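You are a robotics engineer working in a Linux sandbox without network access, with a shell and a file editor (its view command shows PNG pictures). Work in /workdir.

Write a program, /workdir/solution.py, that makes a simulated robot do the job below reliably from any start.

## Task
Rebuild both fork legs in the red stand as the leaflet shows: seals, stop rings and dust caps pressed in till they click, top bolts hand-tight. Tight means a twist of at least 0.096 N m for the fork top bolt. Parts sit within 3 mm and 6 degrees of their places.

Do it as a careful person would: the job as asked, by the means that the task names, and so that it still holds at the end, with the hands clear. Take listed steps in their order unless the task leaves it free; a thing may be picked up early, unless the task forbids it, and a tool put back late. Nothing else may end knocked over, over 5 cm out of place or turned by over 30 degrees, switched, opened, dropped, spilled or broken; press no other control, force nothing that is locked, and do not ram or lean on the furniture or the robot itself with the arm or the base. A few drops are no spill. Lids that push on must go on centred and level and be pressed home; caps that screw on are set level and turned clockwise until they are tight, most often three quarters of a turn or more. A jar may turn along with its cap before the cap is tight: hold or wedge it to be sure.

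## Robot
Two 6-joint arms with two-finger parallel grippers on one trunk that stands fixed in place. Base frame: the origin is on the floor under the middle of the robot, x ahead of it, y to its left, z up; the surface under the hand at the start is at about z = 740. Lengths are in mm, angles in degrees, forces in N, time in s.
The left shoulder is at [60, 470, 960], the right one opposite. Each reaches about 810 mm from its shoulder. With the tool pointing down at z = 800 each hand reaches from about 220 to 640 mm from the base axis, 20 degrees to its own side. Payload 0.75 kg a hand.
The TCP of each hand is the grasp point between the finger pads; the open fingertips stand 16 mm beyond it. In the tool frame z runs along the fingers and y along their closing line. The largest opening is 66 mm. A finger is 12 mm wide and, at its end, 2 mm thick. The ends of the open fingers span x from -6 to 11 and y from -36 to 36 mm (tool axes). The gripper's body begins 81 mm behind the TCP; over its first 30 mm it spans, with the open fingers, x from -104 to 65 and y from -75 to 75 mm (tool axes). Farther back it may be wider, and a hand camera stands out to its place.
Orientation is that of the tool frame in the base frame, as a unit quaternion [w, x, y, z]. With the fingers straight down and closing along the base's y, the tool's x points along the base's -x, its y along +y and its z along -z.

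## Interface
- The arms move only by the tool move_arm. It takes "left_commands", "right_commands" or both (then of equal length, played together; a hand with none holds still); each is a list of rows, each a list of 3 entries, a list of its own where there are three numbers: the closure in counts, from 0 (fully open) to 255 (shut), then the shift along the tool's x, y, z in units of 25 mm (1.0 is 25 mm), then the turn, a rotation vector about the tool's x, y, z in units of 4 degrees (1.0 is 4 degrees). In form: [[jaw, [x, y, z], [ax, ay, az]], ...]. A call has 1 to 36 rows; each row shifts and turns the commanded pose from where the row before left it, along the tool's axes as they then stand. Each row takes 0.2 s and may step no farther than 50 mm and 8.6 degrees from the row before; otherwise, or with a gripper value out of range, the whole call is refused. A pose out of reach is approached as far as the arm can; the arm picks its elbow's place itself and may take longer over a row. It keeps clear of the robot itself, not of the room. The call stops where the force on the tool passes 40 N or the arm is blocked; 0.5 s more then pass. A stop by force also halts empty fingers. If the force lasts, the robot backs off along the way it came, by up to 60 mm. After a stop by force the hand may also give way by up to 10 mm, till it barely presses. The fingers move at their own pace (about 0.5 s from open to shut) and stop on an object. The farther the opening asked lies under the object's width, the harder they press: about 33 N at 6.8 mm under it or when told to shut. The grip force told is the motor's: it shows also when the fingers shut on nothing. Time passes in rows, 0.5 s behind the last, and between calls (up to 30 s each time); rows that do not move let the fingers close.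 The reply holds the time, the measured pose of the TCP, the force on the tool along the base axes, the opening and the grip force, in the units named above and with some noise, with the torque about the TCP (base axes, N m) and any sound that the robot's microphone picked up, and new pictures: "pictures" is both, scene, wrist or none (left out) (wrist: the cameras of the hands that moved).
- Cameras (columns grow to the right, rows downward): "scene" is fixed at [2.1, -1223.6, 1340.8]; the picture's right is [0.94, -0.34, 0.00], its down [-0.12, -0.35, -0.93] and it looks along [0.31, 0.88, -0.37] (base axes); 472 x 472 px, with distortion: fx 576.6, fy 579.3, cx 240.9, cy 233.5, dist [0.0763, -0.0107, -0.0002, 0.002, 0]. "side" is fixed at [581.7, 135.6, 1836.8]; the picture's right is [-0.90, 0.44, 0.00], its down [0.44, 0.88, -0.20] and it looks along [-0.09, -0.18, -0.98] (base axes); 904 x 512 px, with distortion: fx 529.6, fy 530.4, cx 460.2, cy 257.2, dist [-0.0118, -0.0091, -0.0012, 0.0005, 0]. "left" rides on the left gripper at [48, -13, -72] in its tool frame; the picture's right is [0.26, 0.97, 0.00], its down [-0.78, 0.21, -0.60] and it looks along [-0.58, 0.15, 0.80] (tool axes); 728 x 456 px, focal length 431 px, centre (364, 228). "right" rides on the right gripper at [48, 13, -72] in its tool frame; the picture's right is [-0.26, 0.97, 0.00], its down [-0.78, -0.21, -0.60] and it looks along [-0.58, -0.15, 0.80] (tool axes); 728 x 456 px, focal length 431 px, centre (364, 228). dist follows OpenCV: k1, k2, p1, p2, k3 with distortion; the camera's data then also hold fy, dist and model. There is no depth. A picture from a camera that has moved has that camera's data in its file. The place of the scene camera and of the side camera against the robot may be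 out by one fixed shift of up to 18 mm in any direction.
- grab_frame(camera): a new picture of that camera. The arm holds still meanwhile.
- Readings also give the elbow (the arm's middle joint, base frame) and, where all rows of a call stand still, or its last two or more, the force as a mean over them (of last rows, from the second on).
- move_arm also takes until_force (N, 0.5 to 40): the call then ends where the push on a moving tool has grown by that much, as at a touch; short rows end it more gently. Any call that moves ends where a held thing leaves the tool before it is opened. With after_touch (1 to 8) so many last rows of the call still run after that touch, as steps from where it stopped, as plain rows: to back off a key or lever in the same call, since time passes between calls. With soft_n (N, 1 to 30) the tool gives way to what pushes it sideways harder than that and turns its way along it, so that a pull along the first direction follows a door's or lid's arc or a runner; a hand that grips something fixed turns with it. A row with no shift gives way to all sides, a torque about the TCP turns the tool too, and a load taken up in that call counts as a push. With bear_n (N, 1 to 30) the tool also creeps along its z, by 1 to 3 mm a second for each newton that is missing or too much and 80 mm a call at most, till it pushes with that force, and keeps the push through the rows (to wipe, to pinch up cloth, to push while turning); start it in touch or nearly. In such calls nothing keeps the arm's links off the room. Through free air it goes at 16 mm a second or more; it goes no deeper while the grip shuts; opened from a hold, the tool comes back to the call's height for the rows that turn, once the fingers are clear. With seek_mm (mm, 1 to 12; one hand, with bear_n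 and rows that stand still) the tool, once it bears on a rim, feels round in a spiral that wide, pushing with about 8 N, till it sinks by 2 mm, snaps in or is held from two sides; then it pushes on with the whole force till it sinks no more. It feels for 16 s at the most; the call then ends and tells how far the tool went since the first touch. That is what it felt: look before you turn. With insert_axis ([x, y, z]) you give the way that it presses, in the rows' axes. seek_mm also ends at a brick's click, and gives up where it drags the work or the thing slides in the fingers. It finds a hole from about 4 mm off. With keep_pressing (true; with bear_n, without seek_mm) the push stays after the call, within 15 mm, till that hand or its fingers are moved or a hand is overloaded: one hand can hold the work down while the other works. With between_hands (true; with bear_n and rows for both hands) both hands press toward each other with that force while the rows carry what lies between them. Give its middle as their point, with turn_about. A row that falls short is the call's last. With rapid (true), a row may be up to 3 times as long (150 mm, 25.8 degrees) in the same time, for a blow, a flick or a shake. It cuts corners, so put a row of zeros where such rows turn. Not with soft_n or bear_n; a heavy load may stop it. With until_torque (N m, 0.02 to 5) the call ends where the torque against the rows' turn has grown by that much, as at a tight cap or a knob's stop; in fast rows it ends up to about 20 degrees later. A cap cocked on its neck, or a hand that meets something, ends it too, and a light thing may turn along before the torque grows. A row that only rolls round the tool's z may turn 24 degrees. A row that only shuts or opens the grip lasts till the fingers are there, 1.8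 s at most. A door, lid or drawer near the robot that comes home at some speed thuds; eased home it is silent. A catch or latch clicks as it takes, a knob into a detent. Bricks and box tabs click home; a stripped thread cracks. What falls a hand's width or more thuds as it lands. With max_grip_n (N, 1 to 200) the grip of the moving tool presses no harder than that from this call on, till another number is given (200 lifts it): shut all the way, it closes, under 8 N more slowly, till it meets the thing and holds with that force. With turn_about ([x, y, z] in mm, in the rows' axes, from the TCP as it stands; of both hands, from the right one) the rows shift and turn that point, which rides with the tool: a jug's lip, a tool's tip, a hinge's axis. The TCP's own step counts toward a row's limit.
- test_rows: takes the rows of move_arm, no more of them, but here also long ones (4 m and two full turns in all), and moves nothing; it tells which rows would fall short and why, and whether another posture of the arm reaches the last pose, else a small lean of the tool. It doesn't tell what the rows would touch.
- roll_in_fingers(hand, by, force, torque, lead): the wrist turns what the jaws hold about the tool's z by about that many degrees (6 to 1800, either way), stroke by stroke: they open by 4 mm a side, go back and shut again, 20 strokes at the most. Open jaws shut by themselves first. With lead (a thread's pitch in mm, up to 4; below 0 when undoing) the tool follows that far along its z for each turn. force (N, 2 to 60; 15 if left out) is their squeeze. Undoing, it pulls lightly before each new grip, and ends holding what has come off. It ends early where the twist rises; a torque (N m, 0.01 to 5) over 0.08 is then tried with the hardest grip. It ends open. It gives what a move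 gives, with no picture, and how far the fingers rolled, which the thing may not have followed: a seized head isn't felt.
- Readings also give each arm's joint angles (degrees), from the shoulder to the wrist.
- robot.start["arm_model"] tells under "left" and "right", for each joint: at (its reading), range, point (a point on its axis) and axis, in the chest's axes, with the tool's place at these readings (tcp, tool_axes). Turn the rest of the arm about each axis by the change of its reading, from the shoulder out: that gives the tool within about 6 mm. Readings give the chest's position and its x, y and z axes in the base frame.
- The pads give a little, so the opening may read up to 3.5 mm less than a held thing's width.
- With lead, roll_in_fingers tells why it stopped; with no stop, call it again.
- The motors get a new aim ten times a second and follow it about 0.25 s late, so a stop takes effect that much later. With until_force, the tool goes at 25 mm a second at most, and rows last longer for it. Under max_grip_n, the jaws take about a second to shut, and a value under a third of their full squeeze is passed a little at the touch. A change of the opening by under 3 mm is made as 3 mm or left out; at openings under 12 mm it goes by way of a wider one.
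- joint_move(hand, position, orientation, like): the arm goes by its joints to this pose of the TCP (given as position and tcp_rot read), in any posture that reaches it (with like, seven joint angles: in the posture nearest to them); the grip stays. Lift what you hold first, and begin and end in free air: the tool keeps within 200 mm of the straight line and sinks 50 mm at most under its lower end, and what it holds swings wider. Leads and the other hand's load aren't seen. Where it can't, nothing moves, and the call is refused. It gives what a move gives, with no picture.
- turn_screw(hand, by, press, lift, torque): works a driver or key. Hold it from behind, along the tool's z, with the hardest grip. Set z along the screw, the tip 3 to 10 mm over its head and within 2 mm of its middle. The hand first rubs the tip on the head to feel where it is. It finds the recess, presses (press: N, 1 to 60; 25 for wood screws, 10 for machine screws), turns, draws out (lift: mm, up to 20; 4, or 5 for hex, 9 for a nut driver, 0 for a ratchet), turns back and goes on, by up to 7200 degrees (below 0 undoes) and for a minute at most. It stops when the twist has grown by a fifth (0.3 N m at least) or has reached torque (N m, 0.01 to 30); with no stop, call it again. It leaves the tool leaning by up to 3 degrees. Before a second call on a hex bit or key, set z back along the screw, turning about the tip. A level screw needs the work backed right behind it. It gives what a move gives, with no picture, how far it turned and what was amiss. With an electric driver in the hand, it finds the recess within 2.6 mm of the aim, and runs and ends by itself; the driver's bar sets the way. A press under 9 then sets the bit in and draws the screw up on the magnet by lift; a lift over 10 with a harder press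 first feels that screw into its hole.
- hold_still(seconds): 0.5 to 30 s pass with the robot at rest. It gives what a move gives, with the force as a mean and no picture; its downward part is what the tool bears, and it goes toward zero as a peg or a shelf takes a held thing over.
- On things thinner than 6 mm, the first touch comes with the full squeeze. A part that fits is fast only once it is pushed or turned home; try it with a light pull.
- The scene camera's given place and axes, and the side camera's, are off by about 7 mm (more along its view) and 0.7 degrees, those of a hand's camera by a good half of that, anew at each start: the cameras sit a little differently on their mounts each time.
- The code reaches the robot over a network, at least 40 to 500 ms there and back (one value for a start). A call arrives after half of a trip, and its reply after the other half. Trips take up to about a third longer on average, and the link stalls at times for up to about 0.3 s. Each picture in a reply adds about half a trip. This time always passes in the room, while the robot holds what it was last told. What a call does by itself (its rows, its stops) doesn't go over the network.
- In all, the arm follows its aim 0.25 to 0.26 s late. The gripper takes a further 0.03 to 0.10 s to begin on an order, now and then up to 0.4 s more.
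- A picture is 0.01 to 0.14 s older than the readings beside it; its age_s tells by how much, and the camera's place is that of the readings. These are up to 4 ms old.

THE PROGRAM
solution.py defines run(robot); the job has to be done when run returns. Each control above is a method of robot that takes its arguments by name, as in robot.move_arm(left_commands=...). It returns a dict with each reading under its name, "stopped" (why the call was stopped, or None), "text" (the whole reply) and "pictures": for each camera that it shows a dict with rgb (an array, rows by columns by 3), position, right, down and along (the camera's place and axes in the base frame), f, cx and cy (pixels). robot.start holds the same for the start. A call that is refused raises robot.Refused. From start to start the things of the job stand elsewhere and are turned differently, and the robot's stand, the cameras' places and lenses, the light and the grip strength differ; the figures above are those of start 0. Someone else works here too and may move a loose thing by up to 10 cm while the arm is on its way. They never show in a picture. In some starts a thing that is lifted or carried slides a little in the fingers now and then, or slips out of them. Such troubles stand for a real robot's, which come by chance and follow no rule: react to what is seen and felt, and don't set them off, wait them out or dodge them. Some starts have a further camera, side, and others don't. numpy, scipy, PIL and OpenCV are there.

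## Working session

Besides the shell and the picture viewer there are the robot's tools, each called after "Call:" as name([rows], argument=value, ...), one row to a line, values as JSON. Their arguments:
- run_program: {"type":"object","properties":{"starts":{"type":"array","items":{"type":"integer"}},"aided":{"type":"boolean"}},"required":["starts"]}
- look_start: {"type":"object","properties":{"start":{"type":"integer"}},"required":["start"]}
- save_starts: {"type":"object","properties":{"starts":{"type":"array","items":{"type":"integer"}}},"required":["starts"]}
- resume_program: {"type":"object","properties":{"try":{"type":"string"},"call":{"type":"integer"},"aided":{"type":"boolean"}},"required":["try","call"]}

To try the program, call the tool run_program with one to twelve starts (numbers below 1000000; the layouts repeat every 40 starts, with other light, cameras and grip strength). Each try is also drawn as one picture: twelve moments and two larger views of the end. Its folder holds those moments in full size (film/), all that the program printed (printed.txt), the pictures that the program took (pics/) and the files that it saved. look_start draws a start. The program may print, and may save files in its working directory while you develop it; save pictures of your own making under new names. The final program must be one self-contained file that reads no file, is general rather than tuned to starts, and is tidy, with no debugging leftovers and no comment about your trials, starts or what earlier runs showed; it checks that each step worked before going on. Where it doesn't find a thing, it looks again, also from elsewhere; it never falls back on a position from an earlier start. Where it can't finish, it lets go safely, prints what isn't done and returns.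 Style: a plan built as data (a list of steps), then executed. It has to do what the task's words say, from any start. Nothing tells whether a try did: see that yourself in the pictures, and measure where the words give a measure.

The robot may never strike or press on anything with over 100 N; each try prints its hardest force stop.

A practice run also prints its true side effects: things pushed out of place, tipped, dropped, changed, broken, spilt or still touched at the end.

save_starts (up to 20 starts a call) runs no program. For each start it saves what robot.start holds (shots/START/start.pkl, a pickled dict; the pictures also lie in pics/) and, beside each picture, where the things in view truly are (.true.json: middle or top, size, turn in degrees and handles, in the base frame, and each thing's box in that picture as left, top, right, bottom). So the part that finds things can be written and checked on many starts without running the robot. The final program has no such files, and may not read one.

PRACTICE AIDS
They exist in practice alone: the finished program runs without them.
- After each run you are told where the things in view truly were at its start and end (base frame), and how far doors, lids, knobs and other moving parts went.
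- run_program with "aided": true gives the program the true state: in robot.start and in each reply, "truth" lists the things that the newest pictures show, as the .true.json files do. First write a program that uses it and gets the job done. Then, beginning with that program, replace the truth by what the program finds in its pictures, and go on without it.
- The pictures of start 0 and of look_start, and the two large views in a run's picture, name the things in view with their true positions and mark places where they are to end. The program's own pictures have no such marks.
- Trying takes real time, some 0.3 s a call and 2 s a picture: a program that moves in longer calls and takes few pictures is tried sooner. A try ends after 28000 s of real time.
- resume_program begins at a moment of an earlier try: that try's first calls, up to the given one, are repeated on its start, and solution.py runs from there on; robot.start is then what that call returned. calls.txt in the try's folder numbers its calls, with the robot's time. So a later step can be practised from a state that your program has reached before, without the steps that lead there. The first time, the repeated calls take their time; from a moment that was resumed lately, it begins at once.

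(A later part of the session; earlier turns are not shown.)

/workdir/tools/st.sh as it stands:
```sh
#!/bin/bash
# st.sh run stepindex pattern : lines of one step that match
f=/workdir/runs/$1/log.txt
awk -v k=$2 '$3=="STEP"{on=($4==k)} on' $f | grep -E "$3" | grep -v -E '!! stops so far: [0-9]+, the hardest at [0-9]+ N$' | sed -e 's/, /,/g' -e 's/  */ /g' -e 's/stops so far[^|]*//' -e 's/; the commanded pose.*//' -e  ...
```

```bash
cd /workdir && grep -E 'calibration|STEP' runs/062_start262/log.txt | cut -c1-200 | head -30; W=200 tools/st.sh 062_start262 12 'take|plan_pick|PRINT|travel|!!|set_down|rise|fold|find_in_hand|bring_over' | cut -c1-200 | head -90
```

```text
  70    284  calibration left [  -0.8     0.57   -0.91    3.01   -2.19    2.05 -160.8    46.89   -0.86    1.93   -1.92   -3.49    0.08    0.21    0.07]
  70    284  calibration right [   0.2    -0.11    0.06   -0.68   -0.1     0.47 -149.92   50.45   -1.08   -1.77   -2.07   -3.36   -0.23    0.01    0.11]
  70    284  STEP 0 right washer
  97    391  STEP 1 right seal
 182    652  STEP 2 right ring
 285    942  STEP 3 right tube
 316   1037  STEP 4 right cap
 416   1310  STEP 5 right damper
 462   1430  STEP 6 right spring
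 496   1546  STEP 7 right spacer
 529   1646  STEP 8 right bolt
 768   2239  STEP 9 left washer
 796   2320  STEP 10 left seal
 914   2639  STEP 11 left ring
 992   2841  STEP 12 left tube
992  plan_pick left tube@[564,225.5,768]^[0,57.3,0] -> cost 35.8 gap 35 tilt 86 roll 180
992  > take left tube@[564,225.5,768]^[0,57.3,0]
992  plan_pick left tube@[564,225.5,768]^[0,57.3,0] -> cost 35.8 gap 35 tilt 86 roll 180
993  travel left gap 34.7/0.1 F [7,-2,-1] miss [-0.1,-0.1,0,-0.6,-0.2,0.3]
1005  !! stopped in row 5 (left hand): the force on the tool passed its limit at 40 N (the readings are from after the stop)
1005  > fold_in left
1007  < fold_in gap 25.5/32.8 F [22,-9,-5] held [561.1,398.3,819.1]^[-49.3,28.3,7]
1007  rise left 45 gap 25.5/32.8 F [22,-9,-5] held [561.1,398.3,819.1]^[-49.3,28.3,7]
1008  find_in_hand left -> True held [563.4,407.2,810.7]^[-52.1,18.6,15] tip [681.5,365,776.6]
1008  < take -> True
1008  > bring_over left
1009  !! stopped in row 4 (left hand): the force on the tool passed its limit at 40 N (the readings are from after the stop)
1010  !! stopped in row 6 (left hand): the force on the tool passed its limit at 40 N (the readings are from after the stop)
1011  !! stopped in row 4 (left hand): the force on the tool passed its limit at 40 N (the readings are from after the stop)
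1012  !! stopped in row 5 (left hand): the force on the tool passed its limit at 40 N (the readings are from after the stop)
1025  travel left gap 25.5/33.2 F [5,-8,0] held [461.9,58,1113.9]^[-0.5,-1] miss [-0.7,-0.7,2.3,2.6,-0.8,-1.7]
1026  travel right gap 66/0 F [-3,-2,-2] miss [0.2,0.3,-0.3,-0.7,-0.3,0.3]
1026  < bring_over -> (left right)
1027  find_in_hand left -> True held [464.4,57.2,1114]^[-0.8,-0.7] tip [466.3,58.9,984]
1028  !! stopped in row 4 (left hand): the force on the tool passed its limit at 40 N (the readings are from after the stop)
1028  PRINT left leg,tube in,gold end down: the left arm was stopped in row 4 (left hand): the force on the tool passed its limit at 40 N (the readings are from after the stop)
1029  rise left 13.60 gap 25.5/32.8 F [14,-16,3] held [464.8,59,1116.7]^[-1.4,-0.1]
1029  > bring_over left
1030  travel right gap 66/0 F [0,3,-2] miss [-0,0,0.4,0.3,-0.2,-0.1]
1032  !! stopped in row 6 (left hand): the force on the tool passed its limit at 40 N (the readings are from after the stop)
1033  !! stopped in row 5 (left hand): the force on the tool passed its limit at 40 N (the readings are from after the stop)
1034  !! stopped in row 7 (left hand): the force on the tool passed its limit at 40 N (the readings are from after the stop)
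1035  travel left gap 25.5/33.3 F [16,-18,3] held [464.2,60.3,1121.2]^[-0.3,0.2] miss [-0,-0.5,0.5,0.3,-0.3,-0.3]
1036  travel right gap 66/0.1 F [1,1,-1] miss [0.1,0.5,-0.3,0,-0.6,-0]
1036  < bring_over -> (left right)
1037  find_in_hand left -> True held [463.6,60.4,1121.4]^[-0.3,0.3] tip [464.2,59.8,991.4]
1038  !! stopped in row 4 (left hand): the force on the tool passed its limit at 40 N (the readings are from after the stop)
1038  PRINT left leg,tube in,gold end down: the left arm was stopped in row 4 (left hand): the force on the tool passed its limit at 40 N (the readings are from after the stop)
1039  rise left 2 gap 25.5/32.9 F [-8,9,-13] held [462.9,60,1120.1]^[-0,0.8]
1039  > bring_over left
1040  travel right gap 66/0 F [0,2,-3] miss [-0.1,0,0.6,0.4,-0.4,0.1]
1041  travel left gap 25.5/33 F [-3,4,-4] held [464.9,61.7,1123.5]^[-0.1,0.5] miss [0.1,-0.1,-0.7,-0.2,0.5,-0]
1042  travel right gap 66/0 F [1,0,0] miss [-0.1,0.5,-0.1,-0.2,-0.1,0.2]
1042  < bring_over -> (left right)
1043  find_in_hand left -> True held [464.8,61.4,1123.7]^[-0.3,0.7] tip [465.4,59.8,993.7]
1044  !! stopped in row 5 (left hand): the force on the tool passed its limit at 40 N (the readings are from after the stop)
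1044  PRINT left leg,tube in,gold end down: the left arm was stopped in row 5 (left hand): the force on the tool passed its limit at 40 N (the readings are from after the stop)
1045  rise left 6.72 gap 25.5/33.1 F [11,-12,0] held [465.2,58.6,1114.9]^[-0.2,1.1]
1045  > bring_over left
1046  travel right gap 66/0.1 F [5,-1,6] miss [-0.3,0.5,-0,0.3,0,-0.2]
1047  travel left gap 25.5/32.4 F [9,-10,2] held [464.5,59.8,1122.2]^[-0,0.5] miss [0,0,-0.8,-0.6,0.3,0.3]
1048  travel right gap 66/0.1 F [-2,-2,-2] miss [0.2,0.2,0.5,-0.1,-0.3,-0.1]
1048  < bring_over -> (left right)
1049  find_in_hand left -> True held [464.7,59.6,1122.7]^[-0.1,0.6] tip [464.9,58.3,992.7]
1050  !! stopped in row 5 (left hand): the force on the tool passed its limit at 40 N (the readings are from after the stop)
1050  PRINT left leg,tube in,gold end down: the left arm was stopped in row 5 (left hand): the force on the tool passed its limit at 40 N (the readings are from after the stop)
1051  rise left 3.70 gap 25.5/33.3 F [17,-17,5] held [464.6,60.1,1115.8]^[0.2,0.8]
1052  rise left 2 gap 25.5/33 F [6,-5,-2] held [464,58.4,1119.3]^[-0.1,1]
1052  > set_down left ([564,225.5,768]^[0,57.3,0])
1053  travel right gap 66/0 F [0,-2,0] miss [0,0.2,0.3,-0.1,0.1,0.2]
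1057  travel left gap 25.5/32.6 F [0,1,-4] held [564.5,224.6,811.3]^[0.3,57.3,0.1] miss [0,0.5,-0.7,-0.4,0.4,0.6]
1058  find_in_hand left -> True held [564.4,225.3,811.8]^[0.3,57.3,0.1] tip [563.8,95.3,811.5]
1066  > take_stock
1067  travel left gap 66/0.1 F [4,-2,-1] miss [-0.1,-0.6,0.4,0.8,-0.7,-0.8]
1070  travel left gap 66/0.1 F [2,-1,0] miss [0.1,-0.3,-0,-0.2,-0,0.1]
1073  travel left gap 66/0 F [-1,0,-1] miss [-0.1,-0.2,-0.3,-0.2,-0.2,0.2]
1076  travel left gap 66/0 F [12,-5,1] miss [0.1,-0,-0,-0.4,-0.1,0.2]
1078  travel left gap 66/0 F [3,-3,-1] miss [0,-0.1,0.1,0.6,-0,-0.3]
1081  travel left gap 66/0.1 F [4,-1,-2] miss [0.1,0.3,-0.3,-1.2,-0.2,0.8]
1083  travel left gap 66/0.1 F [7,-3,2] miss [-0.2,-0.1,0,0.2,-0.1,-0.2]
1085  travel left gap 66/0.1 F [-4,4,-2] miss [-0.1,-0.2,0.4,0.6,0,-0.2]
1088  travel left gap 66/0.1 F [5,-2,0] miss [0.1,0.2,-0.2,-0.6,-0.1,0.2]
1090  travel left gap 66/0.1 F [-6,11,1] miss [0.2,-0,0.3,-0.1,0,0.4]
1094  travel left gap 66/0 F [-7,4,-3] miss [-0.1,0,-0.1,0.2,0.1,-0]
1098  travel left gap 66/0.1 F [-2,0,0] miss [-0.1,-0.1,-0.2,0.2,-0.2,-0.4]
1100  travel left gap 66/0.1 F [2,-1,-2] miss [0.1,0.1,0.3,-0.1,-0.2,0.3]
1102  travel left gap 66/0 F [-2,1,0] miss [0,-0.3,0.4,-0.4,-0.1,0.2]
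1104  travel left gap 66/0.1 F [10,-5,-2] miss [-0.1,0.2,-0,-0,0.1,0.1]
1106  travel left gap 66/0.1 F [6,2,8] miss [0.9,0,0.3,-0.9,-0.2,0.6]
1107  travel right gap 66/0.1 F [-2,0,-4] miss [0,0.3,0.2,-0.3,0,0.1]
1109  travel right gap 66/0.1 F [-4,-3,-2] miss [0,0.4,-0.4,-0,0.1,-0.1]
1111  travel right gap 66/0 F [-7,0,-3] miss [-0.1,0.1,0,0.3,-0,-0.2]
1113  travel right gap 66/0.1 F [4,3,-1] miss [0,0.1,-0.1,-0.2,0,-0]
1115  travel right gap 66/0 F [-10,-2,-3] miss [-0,-0.2,0.1,0.1,0.1,0.1]
1117  travel right gap 66/0 F [-3,-2,-4] miss [0.2,0,0.1,-0.4,-0.3,0.4]
1119  travel right gap 66/0.1 F [-2,-1,-4] miss [0,-0,0.1,0.3,-0.2,0]
1121  travel right gap 66/0 F [5,-1,3] miss [-0.4,-0,0,0.7,-0.1,-0.7]
1123  travel right gap 66/0.1 F [-3,-6,-1] miss [0.3,0.2,0.4,-0.4,0.3,0.1]
1127  travel right gap 66/0.1 F [-8,-3,-3] miss [-0,0.2,-0,0.2,-0.1,-0.3]
1131  travel right gap 66/0.1 F [-2,0,-2] miss [0.1,-0.1,-0.1,-0.4,-0.1,0.6]
1133  travel right gap 66/0 F [3,3,-1] miss [-0,-0.2,0.4,-0.2,-0,0.2]
1136  travel right gap 66/0 F [-4,-1,-2] miss [0.2,0,-0.2,-0.7,-0.6,1.1]
1138  travel right gap 66/0 F [5,2,-3] miss [0.1,-0.1,0.2,0.3,0.1,-0.4]
1139  plan_pick left tube@[564,225.5,768]^[0,57.3,0] -> cost 36.3 gap 35 tilt 86 roll 180
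1139  > take left tube@[564,225.5,768]^[0,57.3,0]
```

```bash
cd /workdir; cat src/75_fitting.py
```

```text
# ---------------------------------------------------------------------------------------------------- fitting parts

@dataclass(frozen=True)
class Seat:
    """Where a part goes: through which mouth, and how high its middle is then.

    It hovers over the mouth till it is centred to within so many mm. Its tip enters to a first depth, helped by pushes
    if need be and at no more than a slant, and is then led on to a last one. The fingers stay over the mouth by a
    margin, and leave the part no sooner than at a safe depth.
    """
    mouth: str
    height: float
    within: float
    entry: float
    depth: float = 0.0
    margin: float = 1.0
    pushes: tuple = ()
    hover: float = 3.0
    slant: float = 7.0
    safe: float = -np.inf


SEATS = {
    "washer": Seat("leg", 940.3, 0.8, 0, margin=0.3),
    "seal": Seat("leg", 948, 0.6, 5, margin=0, slant=17),
    "ring": Seat("leg", 954, 0.8, 0, margin=0.3),
    "driver": Seat("leg", 983, 0.8, 5, pushes=(6, 11), hover=4.5),
    "tube": Seat("leg", 936, 0.8, 20, 150, 7, (4, 8), safe=45),
    "cap": Seat("tube top", 965, 0.55, 6, 28, pushes=(3, 6), hover=4, slant=8, safe=16),
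    "damper": Seat("tube top", 856, 1.2, 12, 90, 1.5),
    "spring": Seat("tube top", 966, 0.8, 9, 60, 3, (2,)),
    "spacer": Seat("tube top", 1039, 0.6, 6, 12, 1.5, (2,)),
    "bolt": Seat("tube top", 1072, 0.6, 5.5, pushes=(2, 4)),
}
OUT_IN_THE_OPEN = ("driver", "tube", "cap", "bolt")
# Under which part's top the driver's face is led before it presses, as a depth under the leg's mouth.
DRIVING_DEPTH = {"seal": 9.0, "ring": 7.5}
FIRM_PUSH = (8, 13, 18, 22, 25, 28, 31, 33, 35, 36, 37)
CAP_TOP = 973.5
# How a dust cap may be caught on the tube: its tilt, and the height of its middle over the tube's top.
CAP_PERCHES = ((0, 8), (0, -4), (7, 1), (14, 5), (23, 4.5), (32, 4))
# The tube's bright rim looks much like a spacer.
SURE_ON_MOUTH = {"spacer": 0.75}
TAMPED, TAMPING_GAP = ("washer", "seal", "ring"), 22


def mouth_of(hand, kind):
    return SHAPES[SEATS[kind].mouth], frame(LEG[hand])


def tilt_of(part):
    return angle_between(part.pose[:3, 2] * np.sign(part.pose[2, 2]), Z)


def over_mouth(part):
    """How far the highest point of a part stands over its mouth."""
    tilt = np.radians(tilt_of(part))
    return part.place[2] + part.shape.top * np.cos(tilt) + part.shape.radius * np.sin(tilt) - SHAPES[SEATS[part.kind].mouth].top


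def keeps_round(arm):
    """Whether the dust cap is held firmly at its full width, as it is when it has been taken on the tube."""
    return arm.grip_force > 14 and arm.gap > HANDLING["cap"].width - 2.4


def sticks_out(part):
    """Whether a part at its mouth is caught there instead of being on the way to its seat."""
    if part.kind in ("driver", "tube", "bolt"):
        return part.kind == "driver" or part.place[2] > SEATS[part.kind].height + 4 or tilt_of(part) > 9
    return over_mouth(part) > {"washer": 0, "ring": 0, "seal": 2}.get(part.kind, 4)


class Fitter(Porter):
    """Puts the parts into the legs. Each leg is built by the arm on its side while the other one looks on."""

    def __init__(self, robot):
        super().__init__(robot)
        self.cap_height, self.clicks_before, self.anchored = {}, {}, {}

    def tip(self, arm):
        return carry(arm.held.pose, Z * arm.held.shape.bottom)

    def over(self, arm, height, aside=np.zeros(3)):
        """The tool's pose with the held part upright and its tip so high over the mouth, or as low as the fingers allow."""
        seat, part = SEATS[arm.held.kind], arm.pose @ arm.held.pose
        mouth = SHAPES[seat.mouth]
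        upright = frame(LEG[arm.hand] + aside + Z * (mouth.top + height - arm.held.shape.bottom),
                        turn_onto(part[:3, 2], Z) @ part[:3, :3])
        tool = upright @ inverse(arm.held.pose)
        fingers = carry(tool, finger_balls(arm.gap)[:, :3])
        above = fingers[norm((fingers - LEG[arm.hand])[:, :2]) < mouth.radius + 3, 2]
        return shifted(tool, Z * max(0.0, mouth.top + seat.margin - above.min(initial=np.inf)))

    def watch(self, arm, target):
        """Brings the other arm's camera to where it sees a target beside this arm. Gives the arms that can look."""
        watcher, (centres, radii) = arm.other, arm.balls(arm.q, loaded=False)

        def blocked(_, cameras):
            line = target + np.linspace(0.3, 1, 8)[:, None, None] * (cameras[:, :3, 3] - target)
            room = self.room.distance(line, [(arm.hand, "leg"), (arm.hand, "tube")]).min(0)
            hand = (cdist(line.reshape(-1, 3), centres[0]) - radii).min(1).reshape(line.shape[:2]).min(0)
            return 0.4 * np.maximum(25 - room, 0) + 0.4 * np.maximum(25 - hand, 0)

        return [arm, watcher] if self.face(watcher, target, (145, 185, 240), 22, blocked, 18) else [arm]

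    def gauge(self, arms, afresh=False):
        """Measures the held part against the mouth. Tells whether it was seen well.

        The mouth is found afresh only while the part is high over it and hides little. An onlooker that misses it is left out.
        """
        arm, mouth = arms[0], mouth_of(arms[0].hand, arms[0].held.kind)
        for looker in arms:
            looker.base = self.anchored.get(looker.hand, looker.base)
        views = self.look(*arms)
        if afresh:
            held = [(arm.held.shape, arm.pose @ arm.held.pose)]
            seen = [anchor(view, *mouth, held) or anchor(view, *mouth, held, 5.0) for view in views]
            if not any(seen):
                return False
            if not seen[-1]:
                del arms[1:], views[1:]
            self.anchored = {looker.hand: looker.base for looker in arms}
        if not self.find_in_hand(arm, views, [mouth]):
            return False
        tool = views[0].tool
        pose = fit_together(views, mouth, arm.held.shape, tool @ arm.held.pose, spread_of(arm) / 2, tool @ PINCH, squeeze_of(arm))
        arm.held.pose = inverse(views[0].tool) @ pose
        return True

    def bring_over(self, arm):
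        """Carries the held part over its mouth. Gives the arms that can look at it there."""
        kind, shape = arm.held.kind, arm.held.shape
        seat = SEATS[kind]
        top = SHAPES[seat.mouth].top
        poses = turned_about(frame(LEG[arm.hand] + Z * (top + 5 - shape.bottom)), np.arange(0, 360, 4)) @ inverse(arm.held.pose)
        free = np.inf if kind == "cap" else carry(poses[0], LOWEST_CORNER[180])[2] - top - seat.margin - 5
        stages = [poses, shifted(poses, Z * 22), shifted(poses, -Z * np.clip(free, 0, 5 + max(seat.entry, seat.depth)))]
        cost = pose_costs(arm, stages, release_gap(kind), fingers=-1)
        if kind == "bolt":
            cost = cost + np.minimum(np.roll(cost, 9), 12)
        if np.isinf(cost.min()):
            self.put_aside(arm)
            raise Trouble("the %s sits in the hand so that it cannot be put in" % kind)
        joints = [arm.joints_for(poses[cost.argmin()]) for poses in stages]
        self.park(arm.other)
        if not arm.travel_to_any([joints[1]]):
            raise Trouble("the %s hand cannot get over the leg" % arm.hand)
        self.anchored = {}
        arm.claims = joints + [arm.joints_for(drawn_back(stages[2][cost.argmin()], 45))]
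        arms = self.watch(arm, LEG[arm.hand] + Z * (top + 5))
        arm.claims = []
        return arms

    def centre(self, arms, aside):
        """Measures and corrects till a dip of the shoulder alone would bring the held part into the middle of the mouth."""
        arm = arms[0]
        seat, lean = SEATS[arm.held.kind], np.clip(80 / arm.held.shape.length, 0.7, 2.0)
        for attempt in range(6):
            arm.settle(self.over(arm, 0, aside), self.tip(arm), 0.65 * seat.within, lean, 6, hover=(seat.hover, seat.hover + 6))
            if self.gauge(arms):
                goal = self.over(arm, 0, aside)
                miss = arm.miss(goal, self.tip(arm), after_dip=True)
                if (norm(miss[:2]) < seat.within * (1 + attempt / 4) and norm(miss[3:]) < 2 * lean
                        and seat.hover - 2 < self.short_of(arm, goal) < seat.hover + 8):
                    return True
        return False

    def short_of(self, arm, goal):
        return arm.above(goal, self.tip(arm))

    def enter(self, arms, leeway):
        """Dips the centred part into the mouth, or down onto it. Tells whether it has got there."""
        arm, seat = arms[0], SEATS[arms[0].held.kind]
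        goal = self.over(arm, -seat.entry)
        arm.dip(self.tip(arm), self.short_of(arm, self.over(arm, -min(seat.entry + 0.5, 7) if seat.entry else 0.3)))
        if seat.entry > 7:
            arm.glide(goal, 2.5, touching=True)
        for _ in range(0 if seat.entry > 7 else 1 if seat.entry else 2):
            if self.short_of(arm, goal) > 0.8:
                arm.dip(self.tip(arm), min((2 if seat.entry else 1) * self.short_of(arm, goal), 4))
        for force in seat.pushes:
            if self.short_of(arm, goal) > 2:
                arm.push(self.tip(arm), [force])
        seen = self.gauge(arms)
        if self.slant_of(arm) > seat.slant:
            return False
        if not seat.entry:
            return self.off_centre(arm) < 2 * seat.within + leeway + 0.5 * (not seen)
        return self.off_centre(arm) < 3 and self.depth_of(arm) > 0.55 * seat.entry

    def lower(self, arm):
        """Leads the part that has entered farther down, as long as it follows. Tells whether it is safe to leave it."""
        seat = SEATS[arm.held.kind]
        for stage in np.linspace(0, seat.depth, 1 + int(np.ceil(seat.depth / 40)))[1:]:
            goal = self.over(arm, -stage)
            if arm.glide(goal, 2.0 if seat.depth < 30 else 5.0, touching=True) or self.short_of(arm, goal) > 10:
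                break
        return self.depth_of(arm) > seat.safe

    def slip_on(self, arms, leeway):
        """Sets the dust cap, oval in the grip, on the tube's chamfer and lets it spring round, so that it slides down.

        If it stays there and is level, it is taken anew. Tells whether it has left the hand.
        """
        arm = arms[0]
        arm.dip(self.tip(arm), self.short_of(arm, self.over(arm, -3)))
        if self.depth_of(arm) < 1.0:
            arm.dip(self.tip(arm), min(4 - 2 * self.depth_of(arm), 8))
        self.gauge(arms)
        if self.off_centre(arm) > 1.3 + leeway or self.depth_of(arm) < -1.5 - 3 * leeway or self.slant_of(arm) > 8:
            return False
        pose = shifted(arm.pose @ arm.held.pose, -2 * Z)
        arm.set_gap(HANDLING["cap"].width + 5, 4)
        arm.dip(np.zeros(3), 4)
        self.clasp(arm)
        held = inverse(arm.pose) @ pose
        arm.held.pose = shifted(held, held[:3, 3] * [0, -1, 0])
        return not keeps_round(arm)

    @staticmethod
    def clasp(arm):
        arm.set_gap(HANDLING["cap"].width - 6, 3, max_grip_n=200)

    def grip(self, arm, part):
        super().grip(arm, part)
        if part.kind == "cap" and part.place[2] > RIM:
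            self.clasp(arm)

    def off_centre(self, arm):
        return norm((carry(arm.pose, self.tip(arm)) - LEG[arm.hand])[:2])

    @staticmethod
    def slant_of(arm):
        return angle_between((arm.pose @ arm.held.pose)[:3, 2], Z)

    def depth_of(self, arm):
        return SHAPES[SEATS[arm.held.kind].mouth].top - carry(arm.pose, self.tip(arm))[2]

    def lead_in(self, arm):
        """Leads the held part into its mouth as far as the fingers can follow, or else puts it aside. Tells which."""
        kind, arms = arm.held.kind, self.bring_over(arm)
        seat = SEATS[kind]
        for attempt in range({"driver": 3, "cap": 7}.get(kind, 5)):
            if not (self.gauge(arms, afresh=True) or self.gauge(arms, afresh=True)):
                arm.shunned.append(arm.q)
                break
            if self.slant_of(arm) > 11:
                arms = self.bring_over(arm)
                continue
            arm.glide(self.over(arm, seat.hover + 5), 5)
            self.gauge(arms)
            aside = (attempt > 2) * 0.7 * about(2, 180 * attempt) @ unit(arm.pose[:3, 2] * [1, 1, 0])
            if self.centre(arms, aside * (kind != "cap")) and self.insert(arms, 0.2 * attempt):
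                return True
            self.lift_out(arm, 22)
        self.put_aside(arm)
        return False

    def insert(self, arms, leeway):
        arm = arms[0]
        if arm.held.kind == "cap" and not keeps_round(arm):
            return self.slip_on(arms, leeway)
        return self.enter(arms, leeway) and self.lower(arm)

    def lift_out(self, arm, height):
        """Raises the held part till its tip is so high over the mouth."""
        depth = self.depth_of(arm)
        arm.rise(max(depth + height, 2), 5, guided=depth > 12)

    def put_in(self, hand, kind):
        arm = self.arms[hand]
        self.clicks_before.setdefault((hand, kind), arm.clicks)
        if (hand, kind) in self.fitted:
            return
        self.fetch(arm, kind, LEG[hand] + Z * (SHAPES[SEATS[kind].mouth].top + 5 - SHAPES[kind].bottom))
        if not self.lead_in(arm):
            raise Trouble("the %s does not go into its mouth" % kind)
        if kind == "bolt":
            self.start_thread(arm)
        arm.lost = self.let_go(arm)
        self.trace(arm)
        if (hand, kind) not in self.fitted:
            raise Trouble("the %s has not gone into its place" % kind)

    # -- checking

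    def trace(self, arm):
        """Finds out what has become of a part that has left the hand. If it left at its mouth and lies nowhere, it is inside."""
        part = arm.lost
        self.room.parts = [other for other in self.room.parts if other.kind != part.kind or norm(other.place - part.place) > 15]
        at_mouth = norm((part.place - LEG[arm.hand])[:2]) < 30 and part.place[2] > RIM - 30
        if not (at_mouth and self.inspect(arm, part)):
            missing = self.missing(part.kind)
            self.search(part.kind, part.place)
            if at_mouth and part.kind not in OUT_IN_THE_OPEN and self.missing(part.kind) == missing:
                self.fitted.add((arm.hand, part.kind))
        arm.lost = None

    def doubt(self, hand, kind, why):
        """Takes a part for lost at its seat, so that it is looked for again."""
        self.fitted.discard((hand, kind))
        self.arms[hand].lost = Part(kind, frame(LEG[hand] + Z * max(SEATS[kind].height, SHAPES[SEATS[kind].mouth].top)))
        raise Trouble(why)

    def inspect(self, arm, part, tamped=False):
        """Looks for a part at its mouth. Tells whether it has been found, be it in its place or caught on the way."""
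        hand, kind, leg = arm.hand, part.kind, LEG[arm.hand]
        mouth = mouth_of(hand, "cap" if kind == "tube" else kind)
        if kind == "tube":
            self.room.columns[hand, "tube"] = (leg, 13, TUBE_TOP)
        self.room.parts.append(part)
        views = self.views_of(arm, leg + Z * mouth[0].top, 35 if kind in OUT_IN_THE_OPEN else 60)
        self.room.parts.remove(part)
        seen = [anchor(view, *mouth) for view in views]
        if kind == "tube":
            if any(seen):
                self.fitted.add((hand, kind))
                return True
            del self.room.columns[hand, "tube"]
        if kind == "cap":
            return self.find_cap(arm, views)
        found, sureness = self.find_on_mouth(views, part, mouth)
        if sureness > SURE_ON_MOUTH.get(kind, SURE) and sticks_out(found):
            if kind in TAMPED and not tamped and self.tamp(arm, found):
                return self.inspect(arm, found, tamped=True)
            if kind != "seal" or norm(found.place - leg - Z * (RIM - 6)) > 10:
                self.room.parts.append(found)
                return True
        if kind in ("damper", "spring", "spacer"):
            placed = carry(part.pose, Z * part.shape.bottom)[2] < TUBE_TOP - SEATS[kind].entry / 2
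        elif sureness > SURE:
            placed = norm((found.place - leg)[:2]) < 4
        else:
            pose = frame(leg + Z * SEATS[kind].height)
            found, sureness = refit(views[:1], kind, pose, [mouth], 1.0, 2.0)
            placed = kind not in ("driver", "tube") and sureness > 0.3 and norm(found.place - pose[:3, 3]) < 5
        if placed:
            self.fitted.add((hand, kind))
            if kind == "bolt":
                self.room.columns[hand, "tube"] = (leg, 13, TUBE_TOP + 19)
        return placed

    def views_of(self, arm, target, dip):
        """Fresh views of a target: from the arm's own best vantage, and from the other arm if that looks on."""
        self.face(arm, target, (135, 175, 230), dip, room=18)
        return self.look(*[arm, arm.other][:1 + (np.abs(arm.other.q - PARKED).max() > 8)])

    @staticmethod
    def find_on_mouth(views, part, mouth):
        """The best fit of a part on a mouth, near where it left the hand, and its sureness."""
        tilts = [(0, 0)] + [(tilt, way) for tilt in (15, 30) for way in range(0, 360, 45) if part.shape.length < 70]
        upright = turn_onto(part.pose[:3, 2], Z) @ part.pose[:3, :3] if part.shape.length < 70 else part.pose[:3, :3]
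        guesses = [frame(part.place - Z * sunk, about(2, way) @ about(1, tilt) @ about(2, -way) @ upright)
                   for sunk in (0, 4, 8) for tilt, way in tilts]
        return best_fit(views, part.kind, guesses, [mouth])

    def find_cap(self, arm, views):
        """Looks how far the dust cap has slid down the tube. Tells whether it is on the tube or caught askew at its top."""
        leg = LEG[arm.hand]
        view = self.views_of(arm, leg + Z * (CAP_TOP + 12), 25)[0]
        bodies = [LEGS[HANDS.index(arm.hand)], (SHAPES["tube"], frame(leg + Z * SEATS["tube"].height))]
        anchor(view, *bodies[0], [(SHAPES["cap"], frame(leg + Z * SEATS["cap"].height)), bodies[1]])
        guesses = [frame(leg + Z * height) for height in np.arange(SEATS["cap"].height, TUBE_TOP + 10, 4)]
        alike = [likeness(views + [view], "cap", guess, bodies) for guess in guesses]
        cap, sureness = refit(views + [view], "cap", guesses[np.argmax(alike)], bodies, 1.0, 3.0)
        if sureness > SURE + 0.04 and cap.place[2] < TUBE_TOP - 8:
            self.fitted.add((arm.hand, "cap"))
            self.cap_height[arm.hand] = cap.place[2]
            self.room.columns[arm.hand, "cap"] = (leg, 20, cap.place[2] + cap.shape.top)
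            return True
        guesses = [frame(leg + Z * (TUBE_TOP + height) + 0.17 * tilt * about(2, way)[:, 0], about(2, way) @ about(1, tilt))
                   for tilt, height in CAP_PERCHES for way in range(0, 360, 30 if tilt else 360)]
        cap, sureness = best_fit(views + [view], "cap", guesses, bodies)
        if sureness > 0.5:
            self.room.parts.append(cap)
        return sureness > 0.5

    # -- pressing

    def clicked(self, hand, kind):
        return self.arms[hand].clicks > self.clicks_before[hand, kind]

    def tamp(self, arm, part):
        """Levels a part that is caught on the leg's mouth under the lower edges of both fingers. Tells whether they reach it."""
        way = grasp(70, 180, 0, 22)
        poses = turned_about(frame(LEG[arm.hand] + Z * RIM), np.arange(0, 360, 5)) @ way
        cost = pose_costs(arm, [shifted(poses, Z * 3), shifted(poses, Z * 45)], TAMPING_GAP, fingers=-2)
        goal, point = poses[cost.argmin()], inverse(way)[:3, 3]
        high = over_mouth(part) + 3
        self.park(arm.other)
        arm.jaw = jaw_for(TAMPING_GAP)
        self.room.parts.append(part)
        there = np.isfinite(cost.min()) and arm.travel_to_any([arm.joints_for(shifted(goal, Z * (high + 22)))])
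        self.room.parts.remove(part)
        if not there:
            return False
        anchor(self.look(arm)[0], *mouth_of(arm.hand, part.kind), [(part.shape, part.pose)])
        arm.glide(shifted(goal, Z * (high + 4)), 5)
        arm.settle(goal, point, 0.6, 2.0, 6, hover=(high, high + 8))
        self.bear_down(arm, shifted(goal, -Z), point, 4.0, 5.0)
        arm.glide(shifted(goal, Z * (high + 22)), 5, touching=True)
        return True

    @staticmethod
    def bear_down(arm, goal, point, step, lag):
        """Dips a point of the tool toward a goal step by step, till it is there or stays behind by more than a lag."""
        wanted = arm.above(goal, point)
        while arm.above(goal, point) > 0.5 and arm.above(goal, point) - wanted < lag:
            wanted = min(wanted, arm.above(goal, point)) - step
            if arm.dip(point, arm.above(goal, point) - wanted):
                return

    def drive_home(self, hand, kind):
        """Presses the part in the leg's mouth home with the driver."""
        arm = self.arms[hand]
        if not self.clicked(hand, kind):
            self.fetch(arm, "driver", LEG[hand] + Z * (RIM + 35))
            if self.lead_in(arm):
                for _ in range(3):
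                    arm.glide(self.over(arm, -DRIVING_DEPTH[kind]), 1.5, touching=True)
                    stopped = not self.clicked(hand, kind) and arm.push(self.tip(arm), FIRM_PUSH)
                    if not stopped or self.short_of(arm, self.over(arm, 0)) > -2:
                        break
                self.lift_out(arm, 28)
        elif not arm.held and self.driver_home is not None:
            self.fetch(arm, "driver", self.driver_home[:3, 3])
        if arm.held:
            self.put_aside(arm)
        if not self.clicked(hand, kind):
            self.doubt(hand, kind, "the %s does not click" % kind)

    def press_cap(self, hand, kind):
        """Presses the dust cap home with the fingertips on both sides of the tube."""
        if self.clicked(hand, kind):
            return
        arm, ways = self.arms[hand], list(itertools.product(range(42, 70, 4), (0, 180)))
        raised = max(0.0, self.cap_height[hand] - SEATS[kind].height)
        grasps = np.array([grasp(tilt, roll, 0, 0) for tilt, roll in ways])
        goals = turned_about(frame(LEG[hand] + Z * CAP_TOP), np.arange(0, 360, 6))[None] @ grasps[:, None]
        highs = shifted(goals, Z * (raised + 8))
        before = shifted(self.before(highs), Z * 8)
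        cost = pose_costs(arm, [shifted(goals, Z * 8), highs, before], 46, [(hand, "cap")],
                          given=np.array([[((tilt - 55) / 10) ** 2 + 3 * (roll == 0)] for tilt, roll in ways]))
        best = np.unravel_index(cost.argmin(), cost.shape)
        goal, corner = goals[best], LOWEST_CORNER[ways[best[0]][1]]
        self.park(arm.other)
        arm.jaw = jaw_for(46)
        if np.isinf(cost.min()) or not arm.travel_to_any([arm.joints_for(before[best])]):
            raise Trouble("the %s hand cannot reach the dust cap" % hand)
        for _ in range(2):
            anchor(self.look(arm)[0], SHAPES["capped leg" if raised < 3 else "leg"], frame(LEG[hand]))
            arm.glide(highs[best])
        arm.set_gap(29.5, 2, max_grip_n=200)
        for height in np.arange(raised - 4, 7, -10):
            if arm.glide(shifted(goal, Z * height), 3, touching=True) or arm.above(goal, corner) > height + 8:
                break
        else:
            arm.settle(goal, corner, 0.7, 1.5, 6, hover=(3, 10))
            arm.dip(corner, arm.above(goal, corner) + 2)
            if not self.clicked(hand, kind):
                arm.push(corner, FIRM_PUSH[:7])
        arm.glide(shifted(arm.pose, Z * 10), 4, touching=True)
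        arm.set_gap(46, 2)
        arm.glide(self.before(arm.pose), 10, touching=True)
        if not self.clicked(hand, kind):
            self.doubt(hand, kind, "the dust cap does not click")
        if self.find_cap(arm, []) and self.cap_height[hand] > SEATS[kind].height + 4:
            self.clicks_before[hand, kind] = arm.clicks
            raise Trouble("the dust cap is not home")

    @staticmethod
    def before(poses):
        return shifted(poses, -50 * unit(poses[..., :3, 2] * [1, 1, 0]))
```

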